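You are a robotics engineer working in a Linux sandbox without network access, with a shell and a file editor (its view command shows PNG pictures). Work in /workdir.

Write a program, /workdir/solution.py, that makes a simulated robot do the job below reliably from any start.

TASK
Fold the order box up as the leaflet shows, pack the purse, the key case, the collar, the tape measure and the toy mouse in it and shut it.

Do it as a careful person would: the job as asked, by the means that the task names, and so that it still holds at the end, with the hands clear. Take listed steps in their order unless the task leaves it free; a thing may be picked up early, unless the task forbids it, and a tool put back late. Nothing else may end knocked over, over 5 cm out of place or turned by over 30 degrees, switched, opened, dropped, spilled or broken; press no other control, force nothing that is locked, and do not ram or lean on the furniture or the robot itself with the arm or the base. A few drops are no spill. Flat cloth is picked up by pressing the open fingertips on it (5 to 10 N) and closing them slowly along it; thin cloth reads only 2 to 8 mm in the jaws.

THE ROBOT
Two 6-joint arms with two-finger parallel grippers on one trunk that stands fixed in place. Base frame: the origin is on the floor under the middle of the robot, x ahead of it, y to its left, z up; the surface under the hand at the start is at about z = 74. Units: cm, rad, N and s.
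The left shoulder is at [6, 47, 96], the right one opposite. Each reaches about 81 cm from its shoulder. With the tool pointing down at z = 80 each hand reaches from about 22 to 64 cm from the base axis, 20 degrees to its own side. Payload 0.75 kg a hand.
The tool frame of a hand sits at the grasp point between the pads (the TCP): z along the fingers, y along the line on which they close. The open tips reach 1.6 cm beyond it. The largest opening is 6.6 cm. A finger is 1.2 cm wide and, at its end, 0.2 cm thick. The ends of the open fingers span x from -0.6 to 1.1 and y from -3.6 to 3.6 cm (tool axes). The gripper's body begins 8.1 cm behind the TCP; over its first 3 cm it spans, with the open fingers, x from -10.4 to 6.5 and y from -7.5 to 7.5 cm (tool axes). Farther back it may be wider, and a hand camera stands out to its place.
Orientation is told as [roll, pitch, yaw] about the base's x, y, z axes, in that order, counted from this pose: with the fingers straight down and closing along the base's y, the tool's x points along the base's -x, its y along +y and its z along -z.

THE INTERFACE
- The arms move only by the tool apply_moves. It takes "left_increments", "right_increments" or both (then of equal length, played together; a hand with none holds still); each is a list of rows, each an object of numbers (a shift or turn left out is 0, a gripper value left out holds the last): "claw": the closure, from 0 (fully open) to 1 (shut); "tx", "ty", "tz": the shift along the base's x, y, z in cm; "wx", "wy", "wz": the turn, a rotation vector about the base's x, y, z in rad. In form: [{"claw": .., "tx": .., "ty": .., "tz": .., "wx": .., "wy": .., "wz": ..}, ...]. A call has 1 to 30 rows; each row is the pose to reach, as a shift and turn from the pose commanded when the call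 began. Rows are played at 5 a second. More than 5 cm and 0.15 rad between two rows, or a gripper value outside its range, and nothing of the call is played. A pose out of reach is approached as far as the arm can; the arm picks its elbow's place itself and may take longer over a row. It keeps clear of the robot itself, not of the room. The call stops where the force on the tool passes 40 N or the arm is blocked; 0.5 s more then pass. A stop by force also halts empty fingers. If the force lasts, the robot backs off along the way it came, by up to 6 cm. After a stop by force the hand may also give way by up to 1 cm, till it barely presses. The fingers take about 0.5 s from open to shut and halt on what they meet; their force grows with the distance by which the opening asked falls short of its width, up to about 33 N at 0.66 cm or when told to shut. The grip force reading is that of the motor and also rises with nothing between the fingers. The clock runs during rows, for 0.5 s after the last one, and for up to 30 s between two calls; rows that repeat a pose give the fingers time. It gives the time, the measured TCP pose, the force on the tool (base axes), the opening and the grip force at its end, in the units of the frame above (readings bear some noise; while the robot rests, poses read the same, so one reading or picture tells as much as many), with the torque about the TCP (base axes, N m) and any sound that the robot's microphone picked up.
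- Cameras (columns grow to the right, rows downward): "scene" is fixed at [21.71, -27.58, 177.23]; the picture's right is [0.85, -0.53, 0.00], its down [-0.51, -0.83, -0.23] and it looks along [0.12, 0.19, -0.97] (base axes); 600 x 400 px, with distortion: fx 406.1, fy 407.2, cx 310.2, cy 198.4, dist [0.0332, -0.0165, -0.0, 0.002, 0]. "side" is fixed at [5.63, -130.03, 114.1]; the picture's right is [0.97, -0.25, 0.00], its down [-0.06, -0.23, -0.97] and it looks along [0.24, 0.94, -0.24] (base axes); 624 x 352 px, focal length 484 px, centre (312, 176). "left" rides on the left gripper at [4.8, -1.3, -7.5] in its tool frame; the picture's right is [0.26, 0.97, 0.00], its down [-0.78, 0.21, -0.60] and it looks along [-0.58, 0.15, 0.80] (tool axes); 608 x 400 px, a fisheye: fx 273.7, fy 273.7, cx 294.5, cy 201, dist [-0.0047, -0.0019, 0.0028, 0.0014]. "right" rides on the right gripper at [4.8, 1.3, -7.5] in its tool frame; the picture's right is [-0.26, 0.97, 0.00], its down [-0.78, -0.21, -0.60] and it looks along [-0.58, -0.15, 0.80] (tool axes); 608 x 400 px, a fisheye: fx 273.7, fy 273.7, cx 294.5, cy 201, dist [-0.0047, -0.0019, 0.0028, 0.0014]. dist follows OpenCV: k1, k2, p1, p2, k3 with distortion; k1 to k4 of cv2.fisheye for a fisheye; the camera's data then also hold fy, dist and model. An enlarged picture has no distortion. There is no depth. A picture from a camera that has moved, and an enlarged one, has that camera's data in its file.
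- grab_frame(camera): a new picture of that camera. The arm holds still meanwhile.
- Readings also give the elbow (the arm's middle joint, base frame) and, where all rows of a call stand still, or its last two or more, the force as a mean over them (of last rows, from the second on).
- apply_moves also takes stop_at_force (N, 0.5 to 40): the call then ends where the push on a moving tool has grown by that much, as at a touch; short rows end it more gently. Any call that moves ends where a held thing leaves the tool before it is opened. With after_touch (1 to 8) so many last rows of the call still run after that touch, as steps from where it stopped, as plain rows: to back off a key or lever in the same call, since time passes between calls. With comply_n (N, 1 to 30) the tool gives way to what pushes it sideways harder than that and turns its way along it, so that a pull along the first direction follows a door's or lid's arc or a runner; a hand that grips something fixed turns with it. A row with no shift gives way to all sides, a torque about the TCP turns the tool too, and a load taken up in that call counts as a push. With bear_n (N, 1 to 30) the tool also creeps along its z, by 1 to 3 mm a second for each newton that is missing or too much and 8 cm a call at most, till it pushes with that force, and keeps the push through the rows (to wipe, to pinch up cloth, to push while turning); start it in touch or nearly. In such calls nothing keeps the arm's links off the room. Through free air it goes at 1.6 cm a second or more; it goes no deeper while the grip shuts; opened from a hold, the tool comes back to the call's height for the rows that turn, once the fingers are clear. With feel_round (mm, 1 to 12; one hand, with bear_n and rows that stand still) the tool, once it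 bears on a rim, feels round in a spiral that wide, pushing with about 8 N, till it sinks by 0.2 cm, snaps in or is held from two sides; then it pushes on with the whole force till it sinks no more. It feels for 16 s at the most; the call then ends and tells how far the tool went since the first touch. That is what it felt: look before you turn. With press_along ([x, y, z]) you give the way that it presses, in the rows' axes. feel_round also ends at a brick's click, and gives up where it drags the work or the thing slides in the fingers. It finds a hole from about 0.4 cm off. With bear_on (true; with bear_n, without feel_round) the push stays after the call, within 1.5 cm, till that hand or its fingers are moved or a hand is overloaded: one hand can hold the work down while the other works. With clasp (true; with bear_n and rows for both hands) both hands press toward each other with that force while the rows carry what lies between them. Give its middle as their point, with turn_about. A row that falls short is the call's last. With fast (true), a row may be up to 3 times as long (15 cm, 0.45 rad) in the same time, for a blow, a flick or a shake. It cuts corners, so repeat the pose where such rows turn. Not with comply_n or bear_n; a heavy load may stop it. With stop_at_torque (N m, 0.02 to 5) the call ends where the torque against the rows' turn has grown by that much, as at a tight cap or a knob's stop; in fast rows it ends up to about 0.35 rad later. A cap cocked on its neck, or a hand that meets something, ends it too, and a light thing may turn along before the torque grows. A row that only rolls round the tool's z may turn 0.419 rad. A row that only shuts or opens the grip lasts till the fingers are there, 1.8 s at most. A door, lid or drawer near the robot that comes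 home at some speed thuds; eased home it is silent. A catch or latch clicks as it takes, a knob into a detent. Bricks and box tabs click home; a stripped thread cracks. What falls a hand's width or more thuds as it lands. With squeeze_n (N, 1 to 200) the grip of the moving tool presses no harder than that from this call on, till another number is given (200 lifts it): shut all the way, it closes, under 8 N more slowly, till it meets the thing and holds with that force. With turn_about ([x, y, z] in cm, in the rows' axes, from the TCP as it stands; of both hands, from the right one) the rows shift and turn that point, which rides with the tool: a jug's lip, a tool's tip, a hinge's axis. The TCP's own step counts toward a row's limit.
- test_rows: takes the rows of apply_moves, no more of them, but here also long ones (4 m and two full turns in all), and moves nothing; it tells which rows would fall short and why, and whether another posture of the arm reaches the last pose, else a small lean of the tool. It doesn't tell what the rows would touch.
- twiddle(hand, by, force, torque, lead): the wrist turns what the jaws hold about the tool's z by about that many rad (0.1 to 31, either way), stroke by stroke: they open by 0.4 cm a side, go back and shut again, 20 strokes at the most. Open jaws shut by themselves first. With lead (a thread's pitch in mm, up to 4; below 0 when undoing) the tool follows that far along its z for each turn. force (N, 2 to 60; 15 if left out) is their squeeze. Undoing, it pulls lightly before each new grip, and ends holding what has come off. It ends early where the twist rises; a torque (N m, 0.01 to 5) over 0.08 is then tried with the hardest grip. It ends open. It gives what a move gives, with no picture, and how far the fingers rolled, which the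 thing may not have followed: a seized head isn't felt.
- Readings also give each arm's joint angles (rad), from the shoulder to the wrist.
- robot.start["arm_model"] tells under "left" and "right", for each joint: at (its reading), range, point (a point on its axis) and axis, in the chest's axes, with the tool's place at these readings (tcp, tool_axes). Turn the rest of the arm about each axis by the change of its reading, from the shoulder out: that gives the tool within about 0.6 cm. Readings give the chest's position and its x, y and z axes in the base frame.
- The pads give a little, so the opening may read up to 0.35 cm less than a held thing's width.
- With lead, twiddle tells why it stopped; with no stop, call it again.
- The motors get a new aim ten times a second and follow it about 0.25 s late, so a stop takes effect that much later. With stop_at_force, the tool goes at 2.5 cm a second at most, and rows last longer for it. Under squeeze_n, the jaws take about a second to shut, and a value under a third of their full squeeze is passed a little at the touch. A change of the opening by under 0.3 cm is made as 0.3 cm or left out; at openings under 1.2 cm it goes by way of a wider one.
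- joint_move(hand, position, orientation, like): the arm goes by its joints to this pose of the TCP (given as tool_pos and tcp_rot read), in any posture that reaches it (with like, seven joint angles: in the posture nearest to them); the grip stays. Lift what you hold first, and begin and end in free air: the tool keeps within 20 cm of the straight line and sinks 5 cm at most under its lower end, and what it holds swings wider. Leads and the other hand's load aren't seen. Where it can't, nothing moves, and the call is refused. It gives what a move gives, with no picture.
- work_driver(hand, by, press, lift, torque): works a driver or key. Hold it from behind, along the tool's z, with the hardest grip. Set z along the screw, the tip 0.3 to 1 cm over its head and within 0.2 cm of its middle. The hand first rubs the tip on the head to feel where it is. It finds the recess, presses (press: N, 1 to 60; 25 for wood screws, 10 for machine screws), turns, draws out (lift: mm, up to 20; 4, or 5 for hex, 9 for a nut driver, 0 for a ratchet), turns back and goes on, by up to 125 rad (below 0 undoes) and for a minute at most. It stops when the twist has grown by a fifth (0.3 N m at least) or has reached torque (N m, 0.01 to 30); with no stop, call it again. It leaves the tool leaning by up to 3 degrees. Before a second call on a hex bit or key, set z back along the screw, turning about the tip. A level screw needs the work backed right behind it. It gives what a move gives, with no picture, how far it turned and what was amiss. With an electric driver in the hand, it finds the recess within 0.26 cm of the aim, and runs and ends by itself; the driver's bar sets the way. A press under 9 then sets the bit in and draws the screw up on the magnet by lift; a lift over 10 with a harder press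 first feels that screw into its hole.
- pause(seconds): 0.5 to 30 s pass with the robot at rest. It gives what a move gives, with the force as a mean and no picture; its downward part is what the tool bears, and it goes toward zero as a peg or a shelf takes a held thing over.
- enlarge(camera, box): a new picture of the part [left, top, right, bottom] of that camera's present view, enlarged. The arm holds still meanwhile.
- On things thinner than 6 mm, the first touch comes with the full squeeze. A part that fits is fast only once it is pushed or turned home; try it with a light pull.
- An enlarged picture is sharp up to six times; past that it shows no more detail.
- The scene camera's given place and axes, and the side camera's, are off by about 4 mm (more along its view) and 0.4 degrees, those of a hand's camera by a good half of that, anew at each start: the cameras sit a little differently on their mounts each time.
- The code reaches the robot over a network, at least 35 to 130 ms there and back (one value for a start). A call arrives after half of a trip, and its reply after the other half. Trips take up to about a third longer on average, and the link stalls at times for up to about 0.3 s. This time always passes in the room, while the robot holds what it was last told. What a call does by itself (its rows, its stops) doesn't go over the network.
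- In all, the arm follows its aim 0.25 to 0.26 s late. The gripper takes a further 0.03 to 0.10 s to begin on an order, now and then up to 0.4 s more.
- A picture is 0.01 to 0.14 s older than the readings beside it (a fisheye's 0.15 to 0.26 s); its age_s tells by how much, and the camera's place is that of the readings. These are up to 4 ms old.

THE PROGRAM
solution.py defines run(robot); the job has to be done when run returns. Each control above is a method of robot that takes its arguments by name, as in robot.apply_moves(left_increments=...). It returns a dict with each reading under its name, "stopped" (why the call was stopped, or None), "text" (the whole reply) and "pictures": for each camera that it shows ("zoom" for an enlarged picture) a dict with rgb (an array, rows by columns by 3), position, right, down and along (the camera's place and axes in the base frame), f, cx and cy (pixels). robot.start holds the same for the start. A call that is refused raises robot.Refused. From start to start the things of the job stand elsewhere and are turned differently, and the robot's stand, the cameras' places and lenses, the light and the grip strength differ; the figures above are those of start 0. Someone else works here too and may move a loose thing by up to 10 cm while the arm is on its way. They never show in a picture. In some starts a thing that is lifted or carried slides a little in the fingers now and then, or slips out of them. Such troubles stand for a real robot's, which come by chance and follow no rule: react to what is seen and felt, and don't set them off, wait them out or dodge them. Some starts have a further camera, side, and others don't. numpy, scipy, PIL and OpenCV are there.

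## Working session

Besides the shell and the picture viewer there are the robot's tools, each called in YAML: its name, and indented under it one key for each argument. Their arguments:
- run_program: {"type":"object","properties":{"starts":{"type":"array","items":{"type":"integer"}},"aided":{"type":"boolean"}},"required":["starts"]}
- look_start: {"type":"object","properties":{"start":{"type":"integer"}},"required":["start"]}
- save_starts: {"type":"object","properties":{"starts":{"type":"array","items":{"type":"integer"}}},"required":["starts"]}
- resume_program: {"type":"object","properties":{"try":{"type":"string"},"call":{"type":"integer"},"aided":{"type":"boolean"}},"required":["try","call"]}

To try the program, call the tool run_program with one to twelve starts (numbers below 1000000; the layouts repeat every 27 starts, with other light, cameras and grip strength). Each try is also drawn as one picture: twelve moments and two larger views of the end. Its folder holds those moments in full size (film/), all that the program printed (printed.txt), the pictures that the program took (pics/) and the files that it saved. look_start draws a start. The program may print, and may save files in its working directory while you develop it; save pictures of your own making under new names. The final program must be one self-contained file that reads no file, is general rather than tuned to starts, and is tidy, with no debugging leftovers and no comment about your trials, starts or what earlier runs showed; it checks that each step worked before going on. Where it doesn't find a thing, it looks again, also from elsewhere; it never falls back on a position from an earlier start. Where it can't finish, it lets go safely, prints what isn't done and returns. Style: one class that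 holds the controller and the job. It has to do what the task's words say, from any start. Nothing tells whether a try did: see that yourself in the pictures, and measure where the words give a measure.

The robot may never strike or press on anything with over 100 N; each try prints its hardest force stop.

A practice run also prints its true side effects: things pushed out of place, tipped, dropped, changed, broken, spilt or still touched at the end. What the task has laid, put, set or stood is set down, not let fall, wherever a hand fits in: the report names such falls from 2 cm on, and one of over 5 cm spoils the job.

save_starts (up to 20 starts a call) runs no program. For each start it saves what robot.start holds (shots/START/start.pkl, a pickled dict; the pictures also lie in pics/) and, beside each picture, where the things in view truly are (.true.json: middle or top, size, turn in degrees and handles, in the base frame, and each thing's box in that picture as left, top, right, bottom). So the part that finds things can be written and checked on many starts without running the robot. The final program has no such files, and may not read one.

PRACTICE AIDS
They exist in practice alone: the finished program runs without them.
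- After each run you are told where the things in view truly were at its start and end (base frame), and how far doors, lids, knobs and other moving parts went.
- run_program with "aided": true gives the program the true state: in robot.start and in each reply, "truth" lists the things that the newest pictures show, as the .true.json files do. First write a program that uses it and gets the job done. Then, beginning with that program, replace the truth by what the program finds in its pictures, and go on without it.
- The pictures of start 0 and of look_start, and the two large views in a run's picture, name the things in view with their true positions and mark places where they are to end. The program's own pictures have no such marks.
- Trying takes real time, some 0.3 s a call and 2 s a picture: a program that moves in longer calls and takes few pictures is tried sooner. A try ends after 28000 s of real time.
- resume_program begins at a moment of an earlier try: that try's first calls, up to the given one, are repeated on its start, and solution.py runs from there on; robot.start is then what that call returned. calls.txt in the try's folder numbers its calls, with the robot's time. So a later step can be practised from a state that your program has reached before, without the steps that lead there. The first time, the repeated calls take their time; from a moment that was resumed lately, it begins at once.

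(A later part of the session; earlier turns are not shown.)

```bash
cd /workdir; cat src/00_head.py src/10_arms.py
```

```text
"""Folds the order box, packs the five goods in it and shuts it.

Units are cm, rad and s.  The box frame (u, v, z) has its origin under the middle of the base
panel, u across the box, v toward the front wall and z up from the table.
"""
import contextlib
import itertools
import re
from types import SimpleNamespace

import cv2
import numpy as np
from scipy import ndimage
from scipy.optimize import least_squares
from scipy.spatial.transform import Rotation

HANDS = ('left', 'right')
UP = np.array([0., 0., 1.])
HOME = np.diag([-1., 1., -1.])      # tool axes at roll = pitch = yaw = 0
JOINTS = [0, 1, 3, 4, 5, 6]         # the third reading belongs to no joint
ROW = ('tx', 'ty', 'tz', 'wx', 'wy', 'wz')
OPEN = 6.6
TIP = np.array([0.25, 0., 1.6])     # middle between the fingertips, in tool axes
CARD = 0.15
FREE = np.zeros(3)                  # no push
STIFFNESS = np.array([150, 290, 450, 95, 95, 20.]) * 100    # of the joints, N cm per rad

# Points on the outside of the shut fingers and of the gripper's body, in tool axes.
FINGERS = np.array([(.25 + side * (.6 + flare), finger * (.01 + out * (.2 + flare)), 1.6 - back)
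                    for back in (0, .8, 1.6, 2.4, 3.5, 5, 6.5, 8) for flare in [.36 * min(back, 6.5)]
                    for side in (-1, 0, 1) for finger in (-1, 1) for out in (0, 1)])
BODY = np.array([*itertools.product((-2.5, 2.5), (-7.5, -4, 0, 4, 7.5), (-8.1, -11)),
                 *itertools.product((-10.4, -6), (-3, 0, 3), (-9.5, -15)),
                 *itertools.product((4.5, 6.5), (-3, 0, 3), (-7.5, -11))])
FLY_X = 51.                         # the hands travel sideways no farther out than this
WORK = (53, 57, 63.5, 64), (17.5, 9, 7, -99)       # x and y of the line that the folding keeps to the right of

# The panels of the blank: what each hangs on, the way it lies from its crease, and its outline, which begins
# on that crease and runs anticlockwise.  Those on the far side (u > 0) are mirrored to the near side.
PANELS = {
    'base': (None, (0, 0), ((9.1, -8.45), (9.1, 8.45))),
    'front wall': ('base', (0, 1), ((9., 8.45), (9., 13.8))),
    'wall top': ('front wall', (0, 1), ((8.9, 13.8), (8.9, 14.3))),
    'inner wall': ('wall top', (0, 1), ((8.9, 14.3), (8.58, 19.69), (6.9, 19.69), (6.6, 19.89), (3.6, 19.89),
                                        (3.3, 19.69))),
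    'back wall': ('base', (0, -1), ((-9., -8.45), (-9., -14.))),
    'lid': ('back wall', (0, -1), ((-8.8, -14.), (-8.8, -30.1))),
    'flap': ('lid', (0, -1), ((-8.3, -30.1), (-7.1, -34.7))),
    'far wall': ('base', (1, 0), ((9.1, -8.2), (14.53, -8.2), (14.53, 8.25), (9.1, 8.25))),
    'far front ear': ('far wall', (0, 1), ((14.39, 8.25), (14.39, 12.25), (13.38, 14.29), (9.3, 14.29), (9.3, 8.25))),
    'far back ear': ('far wall', (0, -1), ((9.3, -8.2), (9.3, -14.09), (13.35, -14.09), (14.38, -12.08),
                                           (14.38, -8.2))),
    'far wing': ('lid', (1, 0), ((8.8, -29.59), (13.45, -27.73), (13.46, -19.5), (12.55, -17.67), (11.58, -16.18),
                                 (10.57, -15.1), (9.75, -14.58), (8.8, -14.3))),
}
for _name, (_parent, _way, _outline) in list(PANELS.items()):
    _mirrored = tuple((-u, v) for u, v in _outline[::-1])
    if _name.startswith('far'):
        PANELS[_name.replace('far', 'near')] = (_parent.replace('far', 'near'), (-_way[0], _way[1]), _mirrored)
    else:
        PANELS[_name] = (_parent, _way, _outline + _mirrored)

# Colours are log(red / green) and log(blue / green) against the white card.
WOOD, MAT = np.array([.165, -.27]), np.array([.3, -.04])
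# The goods in the order of packing: size, squareness of the outline, colour and its spread, range of
# brightness, and their place in the box.
GOODS = {name: SimpleNamespace(size=size, squareness=squareness, colour=colour, spread=spread, light=light, slot=slot)
         for name, size, squareness, colour, spread, light, slot in (
             ('toy mouse', (4.5, 2.6), 2, (.04, -.035), .14, (.22, .8), (0, 0)),
             ('key case', (5.6, 3.), 7, (-.44, -.29), .36, (.15, .9), (4.6, -3.4)),
             ('purse', (5., 4.2), 7, (-.33, .39), .4, (.15, .9), (-4.6, -3.2)),
             ('tape measure', (4.1, 4.1), 2, (.24, -1.05), .45, (.45, 1.3), (4.3, 2.7)),
             ('collar', (4., 4.), 2, (.56, -.03), .26, (.1, .6), (-4.3, 2.7)))}

# An arm's errors: zero, play and sag of each joint, then shift and turn of its camera's mount.
ERROR_MEAN = np.r_[np.zeros(12), np.radians([0, .2, .5, 0, 0, 0]), np.zeros(6)]
ERROR_SPREAD = np.r_[np.radians([1, 1, 1, 2.5, 1.5, 2.5]), np.radians([.08, .08, .08, .15, .1, .25]),
                     np.radians([.01, .6, 1, 1, 1, .01]), [.22] * 3, [.0045] * 3]


def spacing():
    """Weights on the panels' corners for points every half centimetre round them and just beyond; and their counts."""
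    outlines = [np.array(outline) for _, _, outline in PANELS.values()]
    corners, weights, counts = iter(np.eye(sum(map(len, outlines)))), [], []
    for outline in outlines:
        own, before = [next(corners) for _ in outline], len(weights)
        for k in range(len(outline)):
            count = int(2 * np.linalg.norm(outline[k] - outline[k - 1])) + 1
            weights += [[own[k - 1] + (own[k] - own[k - 1]) * (step + more) / count for more in (.5, .6)]
                        for step in range(count)]
        counts.append(len(weights) - before)
    return *np.moveaxis(weights, 1, 0), counts


BETWEEN = spacing()


class Trouble(Exception):
    """A step did not work out."""


def unit(v):
    return np.asarray(v, float) / np.linalg.norm(v)


def turn(rotvec):
    return cv2.Rodrigues(np.asarray(rotvec, float))[0]


def rotvec(matrix):
    return Rotation.from_matrix(matrix).as_rotvec()


def axes(fingers, closing):
    """Tool axes with the fingers along one direction, closing as nearly as can be along another."""
    z = unit(fingers)
    y = unit(closing - z * (z @ closing))
    return np.c_[np.cross(y, z), y, z]


def project(cam, points):
    x, y, z = np.moveaxis((points - cam.position) @ cam.axes, -1, 0)
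    k = cam.dist
    if cam.model == 'fisheye':
        r = np.hypot(x, y) + 1e-12
        t = np.minimum(np.arctan2(r, z), 1.5)
        gain = t * (1 + k[0] * t ** 2 + k[1] * t ** 4 + k[2] * t ** 6 + k[3] * t ** 8) / r
        x, y = x * gain, y * gain
    else:
        x, y = x / np.maximum(z, 1e-3), y / np.maximum(z, 1e-3)
        if k is not None:
            r = np.minimum(x * x + y * y, 2)
            gain = 1 + k[0] * r + k[1] * r ** 2 + k[4] * r ** 3
            x, y = (x * gain + 2 * k[2] * x * y + k[3] * (r + 2 * x * x),
                    y * gain + 2 * k[3] * x * y + k[2] * (r + 2 * y * y))
    return np.stack([cam.cx + cam.fx * x, cam.cy + cam.fy * y], -1)


def nudged(cam, change):
    """The camera shifted by change[:3] and turned by change[3:]."""
    return SimpleNamespace(**{**vars(cam), 'position': cam.position + change[:3],
                              'axes': turn(change[3:]) @ cam.axes})


def plan(scale, low=(10, -75), high=(85, 55)):
    """A grid of points on the table's plan, so many to the centimetre; rows run along x."""
    return np.stack(np.meshgrid(*(np.arange(a, b, 1 / scale) for a, b in zip(low, high)), indexing='ij'), -1)


def contrast(tint, light, size):
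    """How much each point differs from what lies so many points round it."""
    shade = np.clip(128 + 100 * np.dstack([tint, .3 * np.log(light)]), 0, 255).astype(np.uint8)
    return np.linalg.norm(shade.astype(float) - cv2.medianBlur(shade, size), axis=-1) / 100


def match(values, pattern):
    """The sum of the values under a pattern, for each of its places."""
    return cv2.matchTemplate(values.astype(np.float32), pattern.astype(np.float32), cv2.TM_CCORR)


def sample(image, pixels):
    """The picture's colours at these places; black beyond its border."""
    return np.stack([ndimage.map_coordinates(image[..., k], [pixels[..., 1], pixels[..., 0]], order=1)
                     for k in range(3)], -1)


class BoxJob:
    """The controller of the two arms and the job that they do."""

    def __init__(self, robot):
        self.robot = robot
        self.table = 74.
        self.box = np.array([40., 0, 0])        # x, y and yaw of the base panel
        self.folds = dict.fromkeys(PANELS, 0.)      # degrees by which each panel is turned up
        self.scene_error = np.zeros(6)
        self.scene = self.camera(robot.start['pictures']['scene'])
        self.views = []                 # pictures of the flat blank, for the calibration
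        self.places = []                # where the blank lay in them
        self.touches = []               # joint readings of fingertips that press on it
        self.white = {}                 # the card's colour in each camera
        self.heights = None             # of what stands about, over the plan of the table
        self.standing = False           # whether the box's walls are up
        self.goods = {}                 # x, y and yaw of each
        self.holder = None              # the hand that presses the box on the table
        self.carrying = False
        self.clicks = 0                 # heard so far
        self.leaflet = 99.              # x of the foot of the leaflet behind the work
        self.arms = {}
        for hand in HANDS:
            model = robot.start['arm_model'][hand]
            chest = np.array(robot.start['chest position'], float)
            axis = np.array(model['axis'], float)[JOINTS]
            self.arms[hand] = SimpleNamespace(
                at=np.array(model['at'])[JOINTS], limits=np.array(model['range'])[JOINTS],
                point=np.array(model['point'])[JOINTS] + chest, axis=axis / np.linalg.norm(axis, axis=1)[:, None],
                tcp=np.array(model['tcp']) + chest,
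                tool=Rotation.from_matrix(np.array(model['tool_axes']).T).as_matrix(),
                error=ERROR_MEAN.copy(), way=np.ones(6), opening=OPEN, lost=True, parked=False)
        self.take(robot.start)

    # ---------------------------------------------------------------- arms

    def take(self, reply):
        self.reply = reply
        self.clicks += sum(line.count('click') for line in reply['text'].splitlines() if line.startswith('heard'))
        for hand, arm in self.arms.items():
            arm.read = np.array(reply[hand + '_joint angles'])[JOINTS]

    def forward(self, arm, q):
        """TCP, tool axes, Jacobian and the weight on each joint, at joint angles q."""
        rot, shift, points, ways = np.eye(3), np.zeros(3), [], []
        for point, axis, angle in zip(arm.point, arm.axis, q - arm.at):
            points.append(rot @ point + shift)
            ways.append(rot @ axis)
            step = turn(ways[-1] * angle)
            rot, shift = step @ rot, step @ (shift - points[-1]) + points[-1]
        tcp, points, ways = rot @ arm.tcp + shift, np.array(points), np.array(ways)
        weight = np.zeros(6)
        for mass, centre, carriers in ((.35, points[2], 2), (.65, points[4], 3), (.25, tcp, 5)):
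            weight[:carriers] -= mass * np.cross(ways, centre - points)[:carriers, 2] / 100
        return SimpleNamespace(tcp=tcp, tool=rot @ arm.tool, points=points, weight=weight,
                               jacobian=np.vstack([np.cross(ways, tcp - points).T, ways.T]))

    def inverse(self, arm, tcp, tool, q):
        """Joint angles near q for this pose, or None."""
        q, scale = np.array(q, float), np.array([1, 1, 1, 30, 30, 30.])
        for _ in range(50):
            now = self.forward(arm, q)
            miss = np.r_[tcp - now.tcp, rotvec(tool @ now.tool.T)] * scale
            if np.abs(miss).max() < 2e-3:
                break
            jac = now.jacobian * scale[:, None]
            step = np.linalg.solve(jac.T @ jac + .3 * np.eye(6), jac.T @ miss)
            q += step * min(1, .3 / np.abs(step).max())
        inside = (q > arm.limits[:, 0] + .03).all() and (q < arm.limits[:, 1] - .03).all()
        return q if inside and np.abs(miss).max() < .05 and q[2] > .3 else None

    def posture(self, hand, tcp, tool):
        """The joint angles, with the elbow up and the forearm unrolled, for a pose; or None."""
        arm = self.arms[hand]
        was, out = arm.point[4] - arm.point[1], tcp - np.linalg.norm(arm.tcp - arm.point[4]) * tool[:, 2] - arm.point[1]
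        if np.linalg.norm(out) > np.linalg.norm(arm.point[[1, 4]] - arm.point[2], axis=1).sum() + 1:
            return None
        waist = arm.at[0] + arm.axis[0, 2] * np.arctan2(np.cross(was, out)[2], was[:2] @ out[:2])
        q = np.array([waist, .4, 1.4, 0, 1.2, 0])
        pose = self.forward(arm, q)
        q[5] = np.clip(rotvec(tool @ pose.tool.T) @ pose.jacobian[3:, 5], -2.9, 2.9)
        q = self.inverse(arm, tcp, tool, q)
        return q if q is not None and abs(q[3]) < 1.75 and q[4] > .15 else None

    def reaches(self, hand, point, tool):
        """Whether the fingertips come to a point with elbow and wrist still bent, and some roll to spare."""
        postures = (self.posture(hand, point - tool @ TIP - tool[:, 2] * back, tool) for back in (0, 8))
        return all(q is not None and q[2] > .42 and q[4] > .25 and abs(q[5]) < 2.8 for q in postures)

    @staticmethod
    def deviation(error, way, weight):
        """How far the joints truly stand from their readings."""
        return error[:6] + error[6:12] * way + error[12:18] * weight

    @staticmethod
    def lag(way, weight):
        """How far the joints' readings come to rest from their aim, by friction and weight."""
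        forth = np.array([-3, -4 + 16 * weight[1], -2, -4, -4, -3])
        back = np.array([3, 5 + 75 * weight[1], 14, 4, 4, 3])
        return ((way > 0) * forth + (way < 0) * back) / 1000

    def angles(self, hand):
        arm = self.arms[hand]
        return arm.read + self.deviation(arm.error, arm.way, self.forward(arm, arm.read).weight)

    def tip(self, hand, finger=0):
        """Where a fingertip (finger = 1 or -1, on the tool's y) or the middle between them is."""
        now = self.forward(self.arms[hand], self.angles(hand))
        return now.tcp + now.tool @ (TIP + [0, finger * self.arms[hand].opening / 2, 0])

    def aim(self, hand, finger=0):
        """Where it has been sent."""
        arm = self.arms[hand]
        return arm.goal[0] + arm.goal[1] @ (TIP + [0, finger * arm.opening / 2, 0])

    def synchronise(self, hand, rise=1.):
        """Rises a little by a move to an absolute pose, so that the commanded pose is known."""
        arm = self.arms[hand]
        now = self.forward(arm, arm.read)
        place = now.tcp + rise * UP
        self.take(self.robot.joint_move(hand=hand, position=place.tolist(),
                                        orientation=Rotation.from_matrix(now.tool @ HOME).as_euler('xyz').tolist()))
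        arm.command = self.inverse(arm, place, now.tool, arm.read)
        if arm.command is None:
            arm.command = arm.read.copy()
        arm.origin, arm.lost = (place, now.tool), False
        self.settle(hand)

    def settle(self, hand):
        """Takes the hand's present pose for its goal."""
        arm = self.arms[hand]
        arm.last = self.angles(hand)
        now = self.forward(arm, arm.last)
        arm.goal, arm.push = (now.tcp, now.tool), FREE

    def line(self, hand, stops, finger=0, step=1.5):
        """Poses along straight lines through stops of (fingertip, tool axes, opening, push); None keeps one."""
        arm = self.arms[hand]
        was, poses = (self.aim(hand, finger), arm.goal[1], arm.opening, arm.push), []
        for stop in stops:
            stop = (*stop, None, None, None) if isinstance(stop, tuple) else (stop, None, None, None)
            to = tuple(old if new is None else new for old, new in zip(was, stop))
            swing = rotvec(to[1] @ was[1].T)
            count = int(max(np.linalg.norm(to[0] - was[0]) / step, np.linalg.norm(swing) / .08,
                            abs(to[2] - was[2]) / (2 * step), np.linalg.norm(to[3] - was[3]) / 6)) + 1
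            for share in np.arange(1, count + 1) / count:
                point, opening, push = (was[k] + (to[k] - was[k]) * share for k in (0, 2, 3))
                tool = turn(swing * share) @ was[1]
                lever = tool @ (TIP + [0, finger * opening / 2, 0])
                poses.append((point - lever, tool, opening, np.r_[push, np.cross(lever, push)]))
            was = to
        return poses

    def commands(self, hand, poses):
        """The joint aims that bring the hand truly along these poses, with their pushes."""
        arm = self.arms[hand]
        q, last, way, plan = self.angles(hand), arm.last, arm.way, []
        for tcp, tool, opening, wrench in poses:
            q = self.inverse(arm, tcp, tool, q)
            if q is None:
                raise Trouble(f'the {hand} hand does not reach {tcp.round(1)}')
            pose = self.forward(arm, q)
            strain = pose.jacobian.T @ wrench / STIFFNESS
            moving = np.abs(q + .3 * strain - last) > .0015
            new_way = np.where(moving, np.sign(q + .3 * strain - last), way)
            friction = [self.deviation(arm.error, w, pose.weight) + self.lag(w, pose.weight) for w in (way, new_way)]
            if not plan and (new_way != way)[1:3].any():     # take up the friction before setting off
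                plan.append((arm.command + friction[0] - friction[1], arm.opening))
            way, last = new_way, np.where(moving, q + .3 * strain, last)
            before, aim = plan[-1][0] if plan else arm.command, q + strain - friction[1]
            shift, swing = np.linalg.norm((pose.jacobian @ (aim - before)).reshape(2, 3), axis=1)
            plan += [(part, opening) for part in np.linspace(before, aim, int(max(shift / 4.8, swing / .145)) + 2)[1:]]
        return plan, way, last

    def play(self, paths, rest=0, **options):
        """Moves the hands together along their poses and rests there for so many rows."""
        plans = {}
        for hand, poses in paths.items():
            arm = self.arms[hand]
            plans[hand], arm.way, arm.last = self.commands(hand, poses)
            arm.goal, arm.push, arm.parked = poses[-1][:2], poses[-1][3][:3], False
        count, first, slips = max(map(len, plans.values())) + rest, 0, 0
        while first < count:
            standing = {hand: [(arm.command, None)] for hand, arm in self.arms.items()}
            rows = {hand: self.rows(hand, [plan[min(k, len(plan) - 1)] for k in range(first, min(first + 30, count))])
                    for hand, plan in plans.items()}
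            stop = self.send(rows, **options)
            if not stop:
                first += 30
                continue
            # Card that touches both fingers passes for a held thing, and the robot stops when it lets go.
            slip, slips = re.search(r'row (\d+).*held thing left', stop), slips + 1
            if not slip or self.carrying or slips > 6:
                for hand, arm in self.arms.items():
                    arm.way = np.zeros(6)
                    self.settle(hand)
                raise Trouble(f'a move was stopped: {stop}')
            first, plans = first + int(slip[1]) - 1, {**standing, **plans}

    def rows(self, hand, plan):
        """The rows of one call for these joint aims and openings."""
        arm, rows = self.arms[hand], []
        for arm.command, opening in plan:
            pose = self.forward(arm, arm.command)
            row = np.r_[pose.tcp - arm.origin[0], rotvec(pose.tool @ arm.origin[1].T)]
            rows.append(dict(zip(ROW, row.round(6).tolist())))
            if opening not in (None, arm.opening):
                rows[-1]['claw'], arm.opening = float(np.clip(1 - opening / OPEN, 0, 1)), opening
        arm.origin = pose.tcp, pose.tool
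        return rows

    def send(self, rows, **options):
        """Plays rows; if they fail, it tells why, and both hands' aims are then where they stand."""
        try:
            self.take(self.robot.apply_moves(**{hand + '_increments': rows[hand] for hand in rows}, **options))
            stop = self.reply['stopped']
            for short in re.finditer(r'short by ([\d.]+) cm and ([\d.]+) rad', self.reply['text']):
                stop = stop or (short[0] if float(short[1]) > 1 or float(short[2]) > .1 else None)
                for hand in rows:
                    self.arms[hand].lost = True
        except self.robot.Refused as refusal:
            stop = str(refusal)
        if stop:
            for hand, arm in self.arms.items():
                pose = self.forward(arm, arm.read)
                arm.command, arm.origin, arm.lost = arm.read.copy(), (pose.tcp, pose.tool), True
                arm.opening = self.width(hand)
        return stop

    def width(self, hand):
        return float(np.clip(self.reply[hand + '_grip_width'], 0, OPEN))

    def move(self, hand, *stops, finger=0, step=1.5, rest=0, **options):
        self.play({hand: self.line(hand, stops, finger, step)}, rest, **options)

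    def flight(self, hand, point, tool, opening=None, finger=0, step=4.):
        """Poses of a flight through free air: the wrist unwinds, and the hand keeps back from the leaflets."""
        def straight(one, other):
            return np.linspace(one, other, int(np.ceil(abs(one[0] - other[0]) / 2.5)) + 1)[1:]

        arm = self.arms[hand]
        if arm.lost:
            self.synchronise(hand)
        opening = arm.opening if opening is None else opening
        tcp = point - tool @ (TIP + [0, finger * opening / 2, 0])
        start, end = self.angles(hand), self.posture(hand, tcp, tool)
        if end is None:
            raise Trouble(f'the {hand} hand does not reach {tcp.round(1)}')
        begin = self.forward(arm, start)
        first, last = (np.minimum(place, [FLY_X, np.inf, np.inf]) for place in (begin.tcp, tcp))
        speeds = [self.forward(arm, start + (end - start) * share).jacobian @ (end - start) for share in (0, .5, 1)]
        count = int(max(max(np.linalg.norm(s[:3]) / step, np.linalg.norm(s[3:]) / .125) for s in speeds)) + 2
        poses = [(place, begin.tool, arm.opening) for place in straight(begin.tcp, first)]
        for share in np.arange(1, count + 1) / count:
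            pose, place = self.forward(arm, start + (end - start) * share), first + (last - first) * share
            poses.append((np.r_[place[:2], max(place[2], pose.tcp[2])], pose.tool,
                          arm.opening + (opening - arm.opening) * share))
        poses += [(place, tool, opening) for place in straight(last, tcp)]
        return [(*pose, np.zeros(6)) for pose in poses]

    def fly(self, hand, point, tool, opening=None, finger=0, rest=0):
        self.play({hand: self.flight(hand, point, tool, opening, finger)}, rest)

    def grip(self, hand, opening, newtons, rows=1):
        """Closes the fingers toward an opening, no harder than that; gives the opening they come to."""
        self.send({hand: [{'claw': 1 - opening / OPEN}] * rows}, squeeze_n=newtons)
        self.arms[hand].opening = self.width(hand)
        return self.arms[hand].opening

    def wait(self, seconds):
        self.take(self.robot.pause(seconds=seconds))

    def park(self, *hands):
        """Draws the hands back and takes them out of the scene camera's view of the work."""
        hands, low = [hand for hand in hands if not self.arms[hand].parked], {}
        for hand in hands:
            fingers, height = self.arms[hand].goal[1][:, 2], self.aim(hand)[2] - self.table
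            if height < 8:
                low[hand] = self.line(hand, [(self.aim(hand) + .6 * UP, None, None, FREE),
                                             self.aim(hand) + (9 - height) * fingers / min(fingers[2], -.7)], step=2.5)
        if low:
            self.play(low)
        if hands:
            self.play({hand: self.flight(hand, np.array([26, 46 if hand == 'left' else -52, self.table + 27]), HOME)
                       for hand in hands}, rest=1)
        for hand in hands:
            self.arms[hand].parked = True
            self.holder = None if hand == self.holder else self.holder

    def let_go(self):
        """Opens the fingers and parks the hands."""
        self.carrying = False
        for hand in HANDS:
            if not self.arms[hand].parked:
                self.grip(hand, min(OPEN, self.width(hand) + 1), 200)
                self.settle(hand)
        try:
            self.park(*HANDS)
        except Trouble:     # no straight way leads out of this posture
            for hand in HANDS:
                self.synchronise(hand, 0 if self.arms[hand].parked else 12)
            self.park(*HANDS)

    def recover(self, trouble):
        print(f'Trying again, as {trouble}.')
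        self.let_go()
```

```bash
cd /workdir; ls runs | tail -40; cat dev/devbase.py | head -120; grep -n -i -E "crack|judge|inner" runs/094_start89/log.txt | head -30
```

```text
091_start34
091_start35
091_start36
091_start40
091_start43
091_start46
091_start47
091_start52
091_start53
092_start54
092_start56
092_start57
092_start58
092_start65
092_start67
092_start69
092_start70
092_start73
092_start75
092_start78
092_start79
093_start101
093_start103
093_start104
093_start107
093_start82
093_start86
093_start88
093_start89
093_start90
093_start91
093_start93
093_start97
094_start89
094_start90
095_start89
096_start89
097_start90
098_start89
099_start89

import pickle
np.set_printoptions(precision=2, suppress=True, linewidth=170)
class Counting:
    """robot proxy that counts calls and keeps the truth"""
    def __init__(s, robot, n=0, truth=None):
        s._r=robot; s.n=n; s.truth=truth or {}; s.start=robot.start; s.Refused=robot.Refused; s._note(robot.start)
    def _note(s,r):
        for t in r.get('truth',[]): s.truth[t['name']]=dict(t,n=s.n)
    def __getattr__(s,k):
        f=getattr(s._r,k)
        def call(**kw):
            r=f(**kw); s.n+=1; s._note(r)
            if k=='apply_moves':
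                odd=[l for l in r['text'].split('\n') if l and not l.startswith(('left_','right_','chest','time','stops so far','left joints','right joints'))]
                if odd: print('NOTE',s.n,odd)
            return r
        return call
class Dev(BoxJob):
    carrying=False
    def save(s,tag):
        st={k:v for k,v in vars(s).items() if k not in('robot','reply')}
        pickle.dump((st,s.robot.n,s.robot.truth),open(f'st_{tag}.pkl','wb')); print('SAVED',tag,'call',s.robot.n,'t',s.reply['time'])
    @classmethod
    def load(c,robot,run,tag):
        st,n,truth=pickle.load(open(f'/workdir/runs/{run}/st_{tag}.pkl','rb'))
        s=c.__new__(c); s.__dict__.update(st); s.robot=Counting(robot,n,truth); s.reply=robot.start
        for h,a in s.arms.items():
            if not hasattr(a,'last'): s.settle(h)
            if not hasattr(a,'lost'): a.lost=False
            if not hasattr(a,'parked'): a.parked=False
        for k,v in dict(folds=dict.fromkeys(PANELS,0.),holder=None,standing=False,leaflet=60.).items(): s.__dict__.setdefault(k,v)
        return s
    def tf(s):
        return ' '.join(''.join(w[0] for w in k[10:].split()).upper()+str(round(v['now']))+('?' if v.get('n',0)<s.robot.n-1 else '') for k,v in sorted(s.robot.truth.items(),key=lambda kv:kv[0].split()[-1]) if 'now' in v and abs(v['now'])>1.5 and (not getattr(s,'only',0) or any(w in k for w in s.only)))
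    def see(s,tag='',P=None,cam='side',half=16,both=0):
        if both:
            s.overhead(s.at(0,-8,5),22)
        c=s.__dict__.get('side') if cam=='side' else None
        P=s.at(0,0,2) if P is None else P
        if c is None: s.overhead(P,half)
        else:
            size=np.array(c.image.shape[1::-1],float); h=size*min(.5,c.fx*half/np.linalg.norm(P-c.position)/size[1])
            m=np.clip(project(c,P),h,size-h); s.robot.enlarge(camera='side',box=np.r_[m-h,m+h].round().astype(int).tolist())
        t=s.robot.truth.get('order box',{})
        print(tag,t.get('centre'),round(t.get('yaw',0)%360-180),t.get('tilt'),s.tf(),s.wall())
    def wall(s):
        T=s.robot.truth; l=T.get('order box lid')
        if not l or l.get('n',0)<s.robot.n-1: return ''
        d=(np.array(l['centre'])-T['order box']['centre'])@turn(np.radians(T['order box']['yaw']-180)*UP); B=np.radians(l['now'])
        return 'A%.0f'%np.degrees(np.arctan2(d[2],-d[1]-8.45)-np.arctan2(8.05*np.sin(B),5.55+8.05*np.cos(B)))
    def true_pose(s):
        if getattr(s,'dry',0): return
        s.overhead(s.at(0,-10),28); T=s.robot.truth; c=np.array(T['order box']['centre'][:2]); d=c-T['order box lid']['centre'][:2] if abs(T['order box back wall']['now'])<3 else None
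        yaw=np.radians(T['order box']['yaw']%360-180) if d is None else np.arctan2(-d[0],d[1]); b=s.box; s.box=np.r_[c,yaw]; print('true pose',s.box*[1,1,57.3],'off',(s.box-b)*[1,1,57.3],s.tf())
    def peek(s,h,tag,edge,outer):
        if getattr(s,'dry',0) or not getattr(s,'verbose',0): return
        s.overhead(s.at(*edge),9); o,i=s.local(s.tip(h,outer)),s.local(s.tip(h,-outer)); k=int(abs(edge[1])>15 and abs(edge[0])<9)
        n={(1,0):['left side'],(-1,0):['right side'],(1,1):['left lid wing'],(-1,1):['right lid wing']}[(np.sign(edge[0]),int(edge[1]<-15))] if not k else ['wall top','inner wall'] if edge[1]>0 else ['lid flap']
        print(f'  {tag:6s}',[s.robot.truth['order box '+m]['now'] for m in n],f'O {o[k]:.2f} {o[2]:.2f} I {i[k]:.2f} {i[2]:.2f} w {s.reply[h+"_grip_width"]:.2f} g {s.reply[h+"_grip_force"]:.1f} F {np.linalg.norm(s.reply[h+"_ft_force"]):.0f}')
    def show(s,h,tag='',finger=0):
        print(tag,h[0],'tip',s.local(s.tip(h,finger)),'err',s.local(s.tip(h,finger))-s.local(s.aim(h,finger)),'F',np.array(s.reply[h+'_ft_force']),'w',s.reply[h+'_grip_width'],s.reply.get(h+'_grip_force'))
def fresh(robot):
    j=Dev(Counting(robot))
    if 'side' in robot.start['pictures']: j.side=j.camera(robot.start['pictures']['side'])
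    return j
SHORT={'inner wall':'inner wall','wall top':'wall top','front wall':'front wall','back wall':'back wall','lid':'lid','flap':'lid flap'}
for _a,_b in (('far','left'),('near','right')): SHORT.update({_a+' wall':_b+' side',_a+' front ear':_b+' front ear',_a+' back ear':_b+' back ear',_a+' wing':_b+' lid wing'})
def _look(s):
    BoxJob.look(s); T=s.robot.truth; t=T.get('order box')
    s.__dict__.setdefault('looks',0); s.looks+=1
    if not t: print('look',s.robot.n,s.box*[1,1,57.3],s.quality[:2],{k:round(v) for k,v in s.seen.items() if abs(v)>2}); return
    e=s.box[:2]-t['centre'][:2]; s.__dict__.setdefault('gauge',e)
    ab=lambda k:''.join(w[0] for w in k.split()).upper()+('g' if 'wing' in k else '')
    out=[]
    for k,n in SHORT.items():
        v=T.get('order box '+n,{}); now=v.get('now',0)
        if (abs(now)>2 or s.folds[k]) and not (s.__dict__.setdefault('told',{}).get(k,(99,))[0]-now)**2<4: out.append(f"{ab(k)}{now:.0f}{'?' if v.get('n',0)<s.robot.n else ''}/{s.seen[k]:.0f}"); s.told[k]=(now,)
    print(f'look {s.robot.n} t{s.reply["time"]:.0f}',s.box*[1,1,57.3],'err',e-s.gauge,f'{(np.degrees(s.box[2])-t["yaw"])%360-180:.1f} q{s.quality[1]}/{s.quality[0]}',*out)
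Dev.look=_look
_see=Dev.see; Dev.see=lambda s,*a,**k:_see(s,*a,**k) if getattr(s,'verbose',0) else None
_show=Dev.show; Dev.show=lambda s,*a,**k:_show(s,*a,**k) if getattr(s,'verbose',0) else None
STAGES=('prepare','clear_room','start_creases','raise_sides','turn_ears','lock_front','ready_lid','raise_back','pack','close')
def stages(j,first='prepare',last='close'):
    for k in STAGES[STAGES.index(first):STAGES.index(last)+1]:
        print('==',k)
        try: getattr(j,k)()
        except Trouble as e: print('FAILED',k,e); return
        j.save(k)
def _snap(s,hand):
    c=BoxJob.snap(s,hand); c.truth={k:s.robot.truth['order box '+n]['now'] for k,n in SHORT.items() if s.robot.truth.get('order box '+n,{}).get('n')==s.robot.n}; return c
Dev.snap=_snap
def _judge(s,cam,names,settings,slack=0):
    before=dict(s.folds); BoxJob.judge(s,cam,names,settings,slack); tr=getattr(cam,'truth',{})
    s.__dict__.setdefault('judged',0); s.judged+=1
    c=SimpleNamespace(**{**vars(cam),'image':cam.image.round().astype(np.uint8)})
    pickle.dump((c,s.box,s.table,before,names,list(settings),s.white),open(f'jd_{s.judged:02d}.pkl','wb'))
    print('JUDGE',s.judged,names[0],'est',[s.folds[k] for k in names],'true',[tr.get(k) for k in names])
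    if getattr(s,'cheat',0) and any(k in tr for k in names):
        s.folds.update(zip(names,min(settings,key=lambda x:sum(abs(a-tr[k]) for a,k in zip(x,names) if k in tr))))
    s.save(f'j{s.judged}')
Dev.judge=_judge; Dev.merge=0; Dev.clicks=0
def _watch(s,name,way,tag):
    if not getattr(s,'verbose',0): return
    s.wait(.6); s.snap(way.hand); s.see(tag,way.tip,half=5); t=s.robot.truth[name]
    print('   ',tag,'true',t['centre'],t.get('yaw'),'est',s.goods[name],'tip',s.tip(way.hand),'aim',way.tip,'w',s.width(way.hand))
Dev.watch=_watch
49:  crack 10 [-0.18  1.2  23.47  6.23  6.12  6.58  6.51  6.12  6.12  5.32  5.25] g 3.6 F 12.0 [ 0.2  0.2  0.2 -0.2 -0.6]
51:JUDGE 1 inner wall est [7] true [12.1]
54:  crack 10 [-0.15  1.5  22.71  6.12  5.39  5.95  5.92  5.35  5.35  5.32  5.28] g 1.9 F 29.0 [ 0.4  0.4  0.4 -0.8]
56:JUDGE 2 near wall est [9] true [13.6]
58:  crack 10 [-0.1   1.5  23.56  5.6   5.04  5.49  5.46  4.79  4.55  4.51  4.48] g 0.3 F 33.0 [ 0.2  0.1 -0.1 -0.8]
60:JUDGE 3 near wing est [11] true [12.4]
63:  crack 10 [-0.14  1.2  22.    6.26  6.23  6.6   6.54  6.23  6.19  6.12  5.14] g 0.0 F 14.0 [ 0.1  0.2  0.2  0.3 -0.3]
65:JUDGE 4 far wall est [3] true [4.6]
68:  crack 8 [-0.13  0.9  23.3   6.33  6.3   6.54  6.54  6.26  6.26  6.16  5.21] g 1.5 F 13.0 [ 0.2  0.1  0.1 -0.   0.  -0.5]
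70:JUDGE 5 far wall est [14] true [17.3]
73:  crack 10 [-0.07  0.9  27.61  5.81  5.77  6.19  6.16  5.81  5.77  5.71  4.23] g 0.1 F 8.0 [ 0.3  0.2  0.2  0.1 -0.  -0.6]
75:JUDGE 6 far wing est [7] true [7.4]
78:  crack 10 [-0.06  1.8  30.    5.74  5.53  5.98  5.92  5.53  5.49  5.42  5.21] g 9.4 F 29.0 [ 0.5  0.5 -0.4]
80:JUDGE 7 flap est [17] true [15.5]
86:JUDGE 8 near wall est [90] true [88.2]
90:JUDGE 9 far wall est [89] true [90.3]
95:JUDGE 10 far back ear est [88] true [87.7]
98:JUDGE 11 near back ear est [90] true [89.7]
101:JUDGE 12 near front ear est [88] true [88.3]
104:JUDGE 13 far front ear est [88] true [87.5]
120:JUDGE 14 front wall est [90, 88, 92] true [89.5, 87.6, 91.6]
```

```bash
cd /workdir; for f in runs/*/log.txt; do grep -H -E "JUDGE [0-9]+ inner wall" $f; done | sed 's/runs\///; s/\/log.txt//' | tail -90
```

```text
081_start0:JUDGE 1 inner wall est [7] true [10.8]
081_start11:JUDGE 1 inner wall est [12] true [12.0]
081_start15:JUDGE 1 inner wall est [12] true [11.0]
081_start16:JUDGE 1 inner wall est [2] true [None]
081_start16:JUDGE 2 inner wall est [10] true [12.1]
081_start2:JUDGE 1 inner wall est [12] true [11.2]
081_start21:JUDGE 1 inner wall est [3] true [11.1]
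081_start24:JUDGE 1 inner wall est [11] true [10.4]
081_start25:JUDGE 1 inner wall est [7] true [11.0]
081_start3:JUDGE 1 inner wall est [11] true [9.8]
081_start4:JUDGE 1 inner wall est [14] true [10.6]
081_start8:JUDGE 1 inner wall est [8] true [12.0]
087_start1:JUDGE 1 inner wall est [0] true [1.3]
087_start1:JUDGE 2 inner wall est [2] true [10.9]
087_start1:JUDGE 3 inner wall est [7] true [16.8]
087_start13:JUDGE 1 inner wall est [9] true [11.2]
087_start19:JUDGE 1 inner wall est [0] true [4.0]
087_start19:JUDGE 2 inner wall est [6] true [13.6]
087_start20:JUDGE 1 inner wall est [9] true [11.6]
087_start22:JUDGE 1 inner wall est [12] true [11.4]
087_start25:JUDGE 1 inner wall est [11] true [11.8]
087_start26:JUDGE 1 inner wall est [8] true [11.5]
087_start4:JUDGE 1 inner wall est [3] true [0.7]
087_start4:JUDGE 2 inner wall est [11] true [11.0]
087_start5:JUDGE 1 inner wall est [10] true [11.3]
087_start6:JUDGE 1 inner wall est [0] true [0.8]
087_start6:JUDGE 2 inner wall est [0] true [0.7]
087_start6:JUDGE 3 inner wall est [8] true [9.5]
087_start8:JUDGE 1 inner wall est [6] true [10.7]
090_start1:JUDGE 1 inner wall est [8] true [11.8]
090_start10:JUDGE 1 inner wall est [11] true [11.0]
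090_start12:JUDGE 1 inner wall est [2] true [1.3]
090_start12:JUDGE 2 inner wall est [1] true [-0.2]
090_start12:JUDGE 3 inner wall est [13] true [11.4]
090_start14:JUDGE 1 inner wall est [7] true [12.5]
090_start17:JUDGE 1 inner wall est [9] true [12.4]
090_start18:JUDGE 1 inner wall est [13] true [11.4]
090_start22:JUDGE 1 inner wall est [15] true [11.6]
090_start23:JUDGE 1 inner wall est [12] true [12.5]
090_start5:JUDGE 1 inner wall est [9] true [10.6]
090_start6:JUDGE 1 inner wall est [12] true [11.5]
090_start7:JUDGE 1 inner wall est [12] true [12.1]
090_start9:JUDGE 1 inner wall est [2] true [None]
090_start9:JUDGE 2 inner wall est [16] true [11.7]
091_start29:JUDGE 1 inner wall est [12] true [12.1]
091_start31:JUDGE 1 inner wall est [14] true [12.1]
091_start34:JUDGE 1 inner wall est [13] true [11.7]
091_start35:JUDGE 1 inner wall est [8] true [11.9]
091_start36:JUDGE 1 inner wall est [14] true [12.5]
091_start40:JUDGE 1 inner wall est [13] true [11.6]
091_start43:JUDGE 1 inner wall est [12] true [11.2]
091_start46:JUDGE 1 inner wall est [11] true [12.2]
091_start47:JUDGE 1 inner wall est [12] true [12.4]
091_start53:JUDGE 1 inner wall est [14] true [11.9]
094_start89:JUDGE 1 inner wall est [7] true [12.1]
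094_start90:JUDGE 1 inner wall est [8] true [None]
```

```bash
cd /workdir; cat dev/lib.py; for r in runs/09[23]_*; do echo -n "$r: "; ls $r/pics | grep -E "_right.png" | tr '\n' ' ' | sed 's/_right.png//g'; echo; done
```

```text
import json,glob,numpy as np,cv2,sys,pickle,os
sys.dont_write_bytecode=True
exec(''.join(open(f).read() for f in sorted(glob.glob('/workdir/src/[0-8]*.py')))+open('/workdir/dev/devbase.py').read())
class Nothing:
    start={}; Refused=RuntimeError
def state(run,tag='a'):
    return Dev.load(Nothing(),run,tag)
def data(run):
    D=pickle.load(open(f'/workdir/runs/{run}/data.pkl','rb'))
    for k,c in D.items():
        if hasattr(c,'image'): c.image=c.image.astype(np.float32)
    return D
NAMES=('purse','key case','collar','tape measure','toy mouse')
def zoomcam(j,f):
    m=json.load(open(f[:-4]+'.json')); m['rgb']=cv2.imread(f)[...,::-1]
    c=j.camera(m); c.hand=None; c.given=(c.position,c.axes); return nudged(c,j.scene_error)
def zoom_after(run,j,cam):
    fs=sorted(glob.glob(f'/workdir/runs/{run}/pics/*.png'),key=lambda f:int(os.path.basename(f).split('_')[0]))
    for i,f in enumerate(fs):
        if f.endswith(cam.hand+'.png'):
            im=cv2.GaussianBlur(cv2.imread(f)[...,::-1].astype(np.float32),(0,0),.6)
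            if np.abs(im-cam.image).mean()<.6: break
    k=i+1
    while k+1<len(fs) and not fs[k+1].endswith(('left.png','right.png')) and not fs[k].endswith('zoom.png'): k+=1
    return fs[k]
def overlay(j,cam,scale=2):
    im=cv2.resize(cam.image[...,::-1].astype(np.uint8),None,fx=scale,fy=scale,interpolation=cv2.INTER_CUBIC)
    for p in project(cam,j.rim(j.panels())[0]): cv2.circle(im,tuple(int(x) for x in ((p+.5)*scale-.5).round()),1,(255,100,0),-1)
    found,px,out=j.edges(cam,j.panels(),4)
    for p in px: cv2.circle(im,tuple(int(x) for x in ((p+.5)*scale-.5).round()),1,(0,0,255),-1)
    return im
runs/092_start54: 000 028 031 033 036 038 041 220 250 274 298 332 365 398 428 441 451 460 470 547 555 564 581 589 
runs/092_start56: 000 028 031 033 036 038 041 145 211 244 266 290 321 353 377 408 421 431 441 451 522 532 541 558 566 
runs/092_start57: 000 028 031 033 036 039 041 183 217 242 275 308 332 362 375 385 395 405 476 485 494 511 520 
runs/092_start58: 000 028 031 033 036 038 041 159 192 218 252 276 306 320 330 340 349 421 430 440 457 465 
runs/092_start65: 000 028 031 033 036 039 041 187 218 243 276 310 342 373 386 396 405 415 501 511 520 537 546 
runs/092_start67: 000 028 031 033 036 039 041 202 235 257 291 316 347 360 370 379 389 460 470 479 496 505 
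runs/092_start69: 000 028 031 033 036 038 041 158 189 214 248 272 302 317 327 337 346 425 435 444 461 470 
runs/092_start70: 000 029 031 034 036 039 041 
runs/092_start73: 000 028 031 033 036 039 041 149 217 248 272 305 337 368 382 394 403 413 484 494 503 520 528 
runs/092_start75: 000 027 030 032 035 037 040 159 191 216 251 283 316 347 362 372 381 391 462 472 481 498 506 
runs/092_start78: 000 028 031 033 036 038 041 172 205 229 251 285 319 353 383 397 407 417 427 498 507 515 532 541 
runs/092_start79: 000 028 031 033 036 039 041 169 202 226 260 281 315 345 359 369 378 388 460 470 479 496 504 
runs/093_start101: 000 028 030 033 035 038 040 164 198 221 254 279 309 332 352 363 372 382 454 464 473 490 498 
runs/093_start103: 000 027 030 032 035 037 040 174 207 233 256 291 316 347 360 370 379 389 460 470 479 496 505 
runs/093_start104: 000 028 031 033 036 038 041 133 166 190 224 258 288 303 313 323 332 405 415 424 441 449 
runs/093_start107: 000 028 031 033 036 038 041 177 208 231 265 291 321 335 345 355 365 437 447 455 472 481 
runs/093_start82: 000 028 031 033 036 038 041 180 211 234 268 301 331 345 355 364 374 445 455 463 480 489 
runs/093_start86: 000 028 031 033 036 039 041 202 233 256 290 314 345 358 368 377 387 459 469 478 495 503 
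runs/093_start88: 000 028 031 033 036 039 041 226 258 280 312 336 367 380 390 400 410 486 495 505 521 530 
runs/093_start89: 000 028 031 033 036 039 041 212 245 276 299 331 363 387 416 431 441 450 460 
runs/093_start90: 000 028 031 033 036 039 041 103 348 377 401 434 459 488 501 511 520 530 607 616 626 642 651 
runs/093_start91: 000 028 031 033 036 038 041 186 217 241 274 298 328 342 352 362 372 450 460 469 486 495 
runs/093_start93: 000 028 031 033 036 039 041 158 190 212 246 270 301 316 326 335 345 418 427 437 454 462 
runs/093_start97: 000 029 031 034 036 039 041 144 176 199 221 255 280 311 326 336 345 355 436 446 454 471 479 
```

```bash
cd /workdir; for f in runs/08[7]*/log.txt runs/09*/log.txt; do awk -v F=$f '/^  crack/{c=$0} /JUDGE [0-9]+ inner wall/{print substr(F,6,11), $5,$6,$7,$8, substr(c,9,110)}' $f; done
```

```text
087_start1/ est [0] true [1.3] 10 [-0.77  2.4  25.3   6.12  5.23  5.69  5.73  5.26  5.11  4.99  4.95] g 0.1 F 10.0
087_start1/ est [2] true [10.9] 13 [-0.68  1.2  25.81  6.12  5.81  6.16  6.2   5.66  5.5   5.46  5.03] g 0.1 F 13.0
087_start1/ est [7] true [16.8] 8 [-0.67  2.1  25.46  6.16  5.26  5.62  5.62  5.23  5.11  5.11  5.03] g 0.0 F 11.0
087_start13 est [9] true [11.2] 10 [-0.15  1.2  22.    6.12  5.53  5.98  5.98  5.53  5.53  5.49  5.25] g 4.3 F 9.0
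087_start19 est [0] true [4.0] 13 [-0.43  2.1  25.07  6.16  5.26  5.62  5.62  5.3   5.23  5.23  4.91] g 0.0 F 13.0
087_start19 est [6] true [13.6] 10 [-0.41  1.2  22.    6.12  6.08  6.4   6.4   6.08  6.04  5.38  5.11] g 3.7 F 11.0
087_start20 est [9] true [11.6] 10 [-0.21  1.2  26.28  6.1   6.07  6.51  6.51  6.03  6.03  5.96  5.25] g 4.2 F 15.0
087_start22 est [12] true [11.4] 13 [ 0.1   1.2  22.    6.19  6.14  6.55  6.52  6.01  5.99  5.38  5.31] g 3.5 F 14.0
087_start25 est [11] true [11.8] 13 [-0.18  0.6  22.    6.14  6.1   6.51  6.47  6.1   5.44  5.37  5.25] g 4.8 F 11.0
087_start26 est [8] true [11.5] 10 [-0.12  0.6  22.    6.15  6.14  6.54  6.53  6.12  6.1   5.3   5.2 ] g 5.0 F 12.0
087_start4/ est [3] true [0.7] 13 [-0.04  2.4  24.65  6.15  5.33  5.77  5.68  5.18  5.    4.98  4.93] g 0.0 F 14.0
087_start4/ est [11] true [11.0] 10 [ 0.03  0.9  22.35  6.13  6.1   6.52  6.5   6.1   6.08  6.02  5.17] g 5.7 F 14.0
087_start5/ est [10] true [11.3] 10 [ 0.2   1.2  23.5   6.09  6.    6.41  6.38  6.    5.97  5.92  5.31] g 6.7 F 15.0
087_start6/ est [0] true [0.8] 13 [-0.22  2.4  25.85  6.14  5.27  5.67  5.67  5.12  5.02  4.99  4.93] g 0.0 F 13.0
087_start6/ est [0] true [0.7] 10 [-0.18  2.4  26.98  6.11  5.39  5.86  5.83  5.18  5.02  4.96  4.9 ] g 0.1 F 15.0
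087_start6/ est [8] true [9.5] 8 [-0.23  0.9  24.44  6.11  6.08  6.54  6.57  6.04  6.01  5.95  5.27] g 4.9 F 15.0
087_start8/ est [6] true [10.7] 10 [-0.04  1.5  22.4   6.22  6.19  6.55  6.54  6.13  6.1   5.82  5.29] g 4.8 F 14.0
090_start1/ est [8] true [11.8] 10 [-0.25  1.5  23.38  6.12  6.08  6.47  6.47  6.08  6.04  6.01  5.23] g 4.5 F 14.0 [ 0.1  0.1  0.1 -0.6]
090_start10 est [11] true [11.0] 10 [-0.08  1.2  22.    6.12  6.1   6.54  6.56  6.08  6.06  5.5   5.3 ] g 4.0 F 12.0 [ 0.2  0.1  0.2  0.2 -0.2]
090_start12 est [2] true [1.3] 10 [-0.01  2.1  28.11  6.16  5.34  5.77  5.73  5.3   5.15  4.99  4.95] g 0.1 F 15.0 [0.7 0.2]
090_start12 est [1] true [-0.2] 8 [-0.05  0.9  23.63  6.16  6.12  6.47  6.47  6.12  6.12  5.97  4.91] g 0.0 F 12.0 [ 0.2  0.2  0.1  0.1  0.1 -
090_start12 est [13] true [11.4] 13 [-0.04  0.9  25.58  6.24  6.2   6.59  6.55  6.16  6.16  5.3   5.23] g 2.0 F 14.0 [ 0.2  0.2  0.1  0.1  0.2 
090_start14 est [7] true [12.5] 10 [-0.2   1.2  22.    6.12  6.09  6.51  6.48  6.09  6.06  5.34  5.22] g 4.2 F 12.0 [ 0.1  0.1 -0.1 -0.2 -0.6]
090_start17 est [9] true [12.4] 10 [-0.12  1.2  22.    6.22  6.19  6.58  6.56  6.18  6.16  5.71  5.27] g 5.8 F 11.0 [ 0.1  0.2  0.1  0.2 -0.5]
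090_start18 est [13] true [11.4] 10 [ 0.06  1.8  27.45  6.17  5.41  5.83  5.76  5.33  5.29  5.27  5.21] g 3.2 F 16.0 [0.5 0.2 0.1]
090_start22 est [15] true [11.6] 10 [ 0.03  1.2  29.    6.16  6.07  6.53  6.53  6.07  6.05  5.99  5.27] g 5.9 F 16.0 [ 0.3  0.2  0.3  0.3 -0.2]
090_start23 est [12] true [12.5] 10 [-0.13  1.2  22.    6.14  6.09  6.49  6.47  6.09  6.07  5.63  5.28] g 5.8 F 12.0 [ 0.1  0.4  0.1  0.1 -0.5]
090_start5/ est [9] true [10.6] 10 [-0.02  0.9  24.53  6.12  6.09  6.47  6.47  6.03  6.03  5.94  5.28] g 6.8 F 12.0 [ 0.1  0.1  0.1  0.1  0.1 
090_start6/ est [12] true [11.5] 10 [-0.    0.9  28.52  6.11  6.08  6.48  6.45  6.08  6.08  6.01  5.27] g 5.7 F 15.0 [ 0.4  0.2  0.2  0.2  0.2 
090_start7/ est [12] true [12.1] 10 [-0.14  1.2  22.    6.19  6.17  6.55  6.53  6.14  6.12  5.4   5.28] g 7.6 F 13.0 [ 0.2  0.2  0.2 -0.  -0.5]
090_start9/ est [2] true [None] 
090_start9/ est [16] true [11.7] 10 [-0.04  0.9  22.    6.2   6.2   6.55  6.55  6.2   6.16  5.38  5.3 ] g 5.4 F 13.0 [ 0.1  0.1  0.1  0.   0.  
091_start29 est [12] true [12.1] 10 [-0.04  2.1  24.76  6.12  5.31  5.79  5.76  5.25  5.22  5.22  5.16] g 1.9 F 12.0 [0.6 0.2]
091_start31 est [14] true [12.1] 10 [ 0.09  1.2  24.24  6.14  6.11  6.6   6.57  6.04  6.04  5.61  5.28] g 7.4 F 14.0 [ 0.5  0.4  0.2  0.2 -0.2]
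091_start34 est [13] true [11.7] 10 [-0.06  1.5  22.    6.2   6.16  6.55  6.57  6.16  6.15  5.4   5.31] g 6.0 F 14.0 [ 0.2  0.2  0.2 -0.4]
091_start35 est [8] true [11.9] 10 [-0.17  1.5  23.35  6.17  6.15  6.59  6.59  6.13  6.11  5.65  5.1 ] g 3.4 F 10.0 [ 0.1  0.1  0.1 -0.6]
091_start36 est [14] true [12.5] 10 [-0.    0.9  24.4   6.1   6.07  6.47  6.47  6.07  6.07  5.74  5.29] g 6.6 F 13.0 [ 0.1  0.1  0.1  0.1 -0.3 
091_start40 est [13] true [11.6] 10 [-0.06  1.2  24.59  6.19  6.12  6.6   6.56  5.98  5.95  5.92  5.24] g 3.3 F 13.0 [ 0.2  0.1  0.1  0.1 -0.6]
091_start43 est [12] true [11.2] 10 [-0.11  1.2  26.05  6.19  6.13  6.58  6.58  6.05  6.02  5.99  5.15] g 4.2 F 11.0 [ 0.5  0.2  0.2  0.1 -0. ]
091_start46 est [11] true [12.2] 10 [-0.15  1.5  23.74  6.12  6.08  6.47  6.44  6.04  6.04  5.97  5.19] g 5.7 F 15.0 [ 0.2  0.2  0.2 -0.2]
091_start47 est [12] true [12.4] 10 [-0.14  0.9  25.55  6.17  6.14  6.54  6.51  6.14  6.11  6.04  5.12] g 4.6 F 13.0 [ 0.1  0.2  0.2  0.1 -0.1 
091_start53 est [14] true [11.9] 10 [-0.12  1.5  22.72  6.15  5.95  6.38  6.35  5.95  5.95  5.62  5.3 ] g 5.6 F 14.0 [ 0.2  0.1  0.1 -0.3]
094_start89 est [7] true [12.1] 10 [-0.18  1.2  23.47  6.23  6.12  6.58  6.51  6.12  6.12  5.32  5.25] g 3.6 F 12.0 [ 0.2  0.2  0.2 -0.2 -0.6]
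094_start90 est [8] true [None] 
```

```bash
cd /workdir; cat dev/mont.py; python3 - <<'E'
import cv2,numpy as np
fs=['093_start89/pics/212_right.png','093_start89/pics/245_right.png','093_start88/pics/226_right.png','093_start86/pics/202_right.png']
ims=[cv2.imread('runs/'+f) for f in fs]
cv2.imwrite('dev/v.png',np.vstack([np.hstack(ims[:2]),np.hstack(ims[2:])]))
E
```

```text
#!/usr/bin/env python3
# mont.py run [cols] [scale] [selection...]  -> dev/v.png
import sys,glob,cv2,numpy as np,os
run=sorted(glob.glob(f'/workdir/runs/*{sys.argv[1]}_*'))[-1] if not os.path.isdir(sys.argv[1]) else sys.argv[1]
cols=int(sys.argv[2]); sc=float(sys.argv[3])
fs=[f for f in sorted(glob.glob(run+'/pics/*.png'),key=lambda f:int(os.path.basename(f).split('_')[0])) if not os.path.basename(f).startswith('000')]
sel=sys.argv[4:]
if sel:
    out=[]
    for s in sel:
        if ':' in s:
            a=[int(x) if x else None for x in s.split(':')]; out+=fs[slice(*a)]
        elif s.lstrip('-').isdigit(): out.append(fs[int(s)])
        else: out+=sorted(glob.glob(run+'/'+s))
    fs=out
W,H=int(610*sc),int(400*sc); ims=[]
for f in fs:
    im=cv2.imread(f); k=min(W/im.shape[1],H/im.shape[0]); im=cv2.resize(im,None,fx=k,fy=k,interpolation=cv2.INTER_AREA)
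    t=np.zeros((H,W,3),np.uint8); t[:im.shape[0],:im.shape[1]]=im[:H,:W]
    cv2.putText(t,os.path.basename(f)[:-4],(3,14),0,0.45,(0,0,255),1); ims.append(t)
while len(ims)%cols: ims.append(np.zeros((H,W,3),np.uint8))
cv2.imwrite('/workdir/dev/v.png',np.vstack([np.hstack(ims[i:i+cols]) for i in range(0,len(ims),cols)]))
print(run,len(fs))
```

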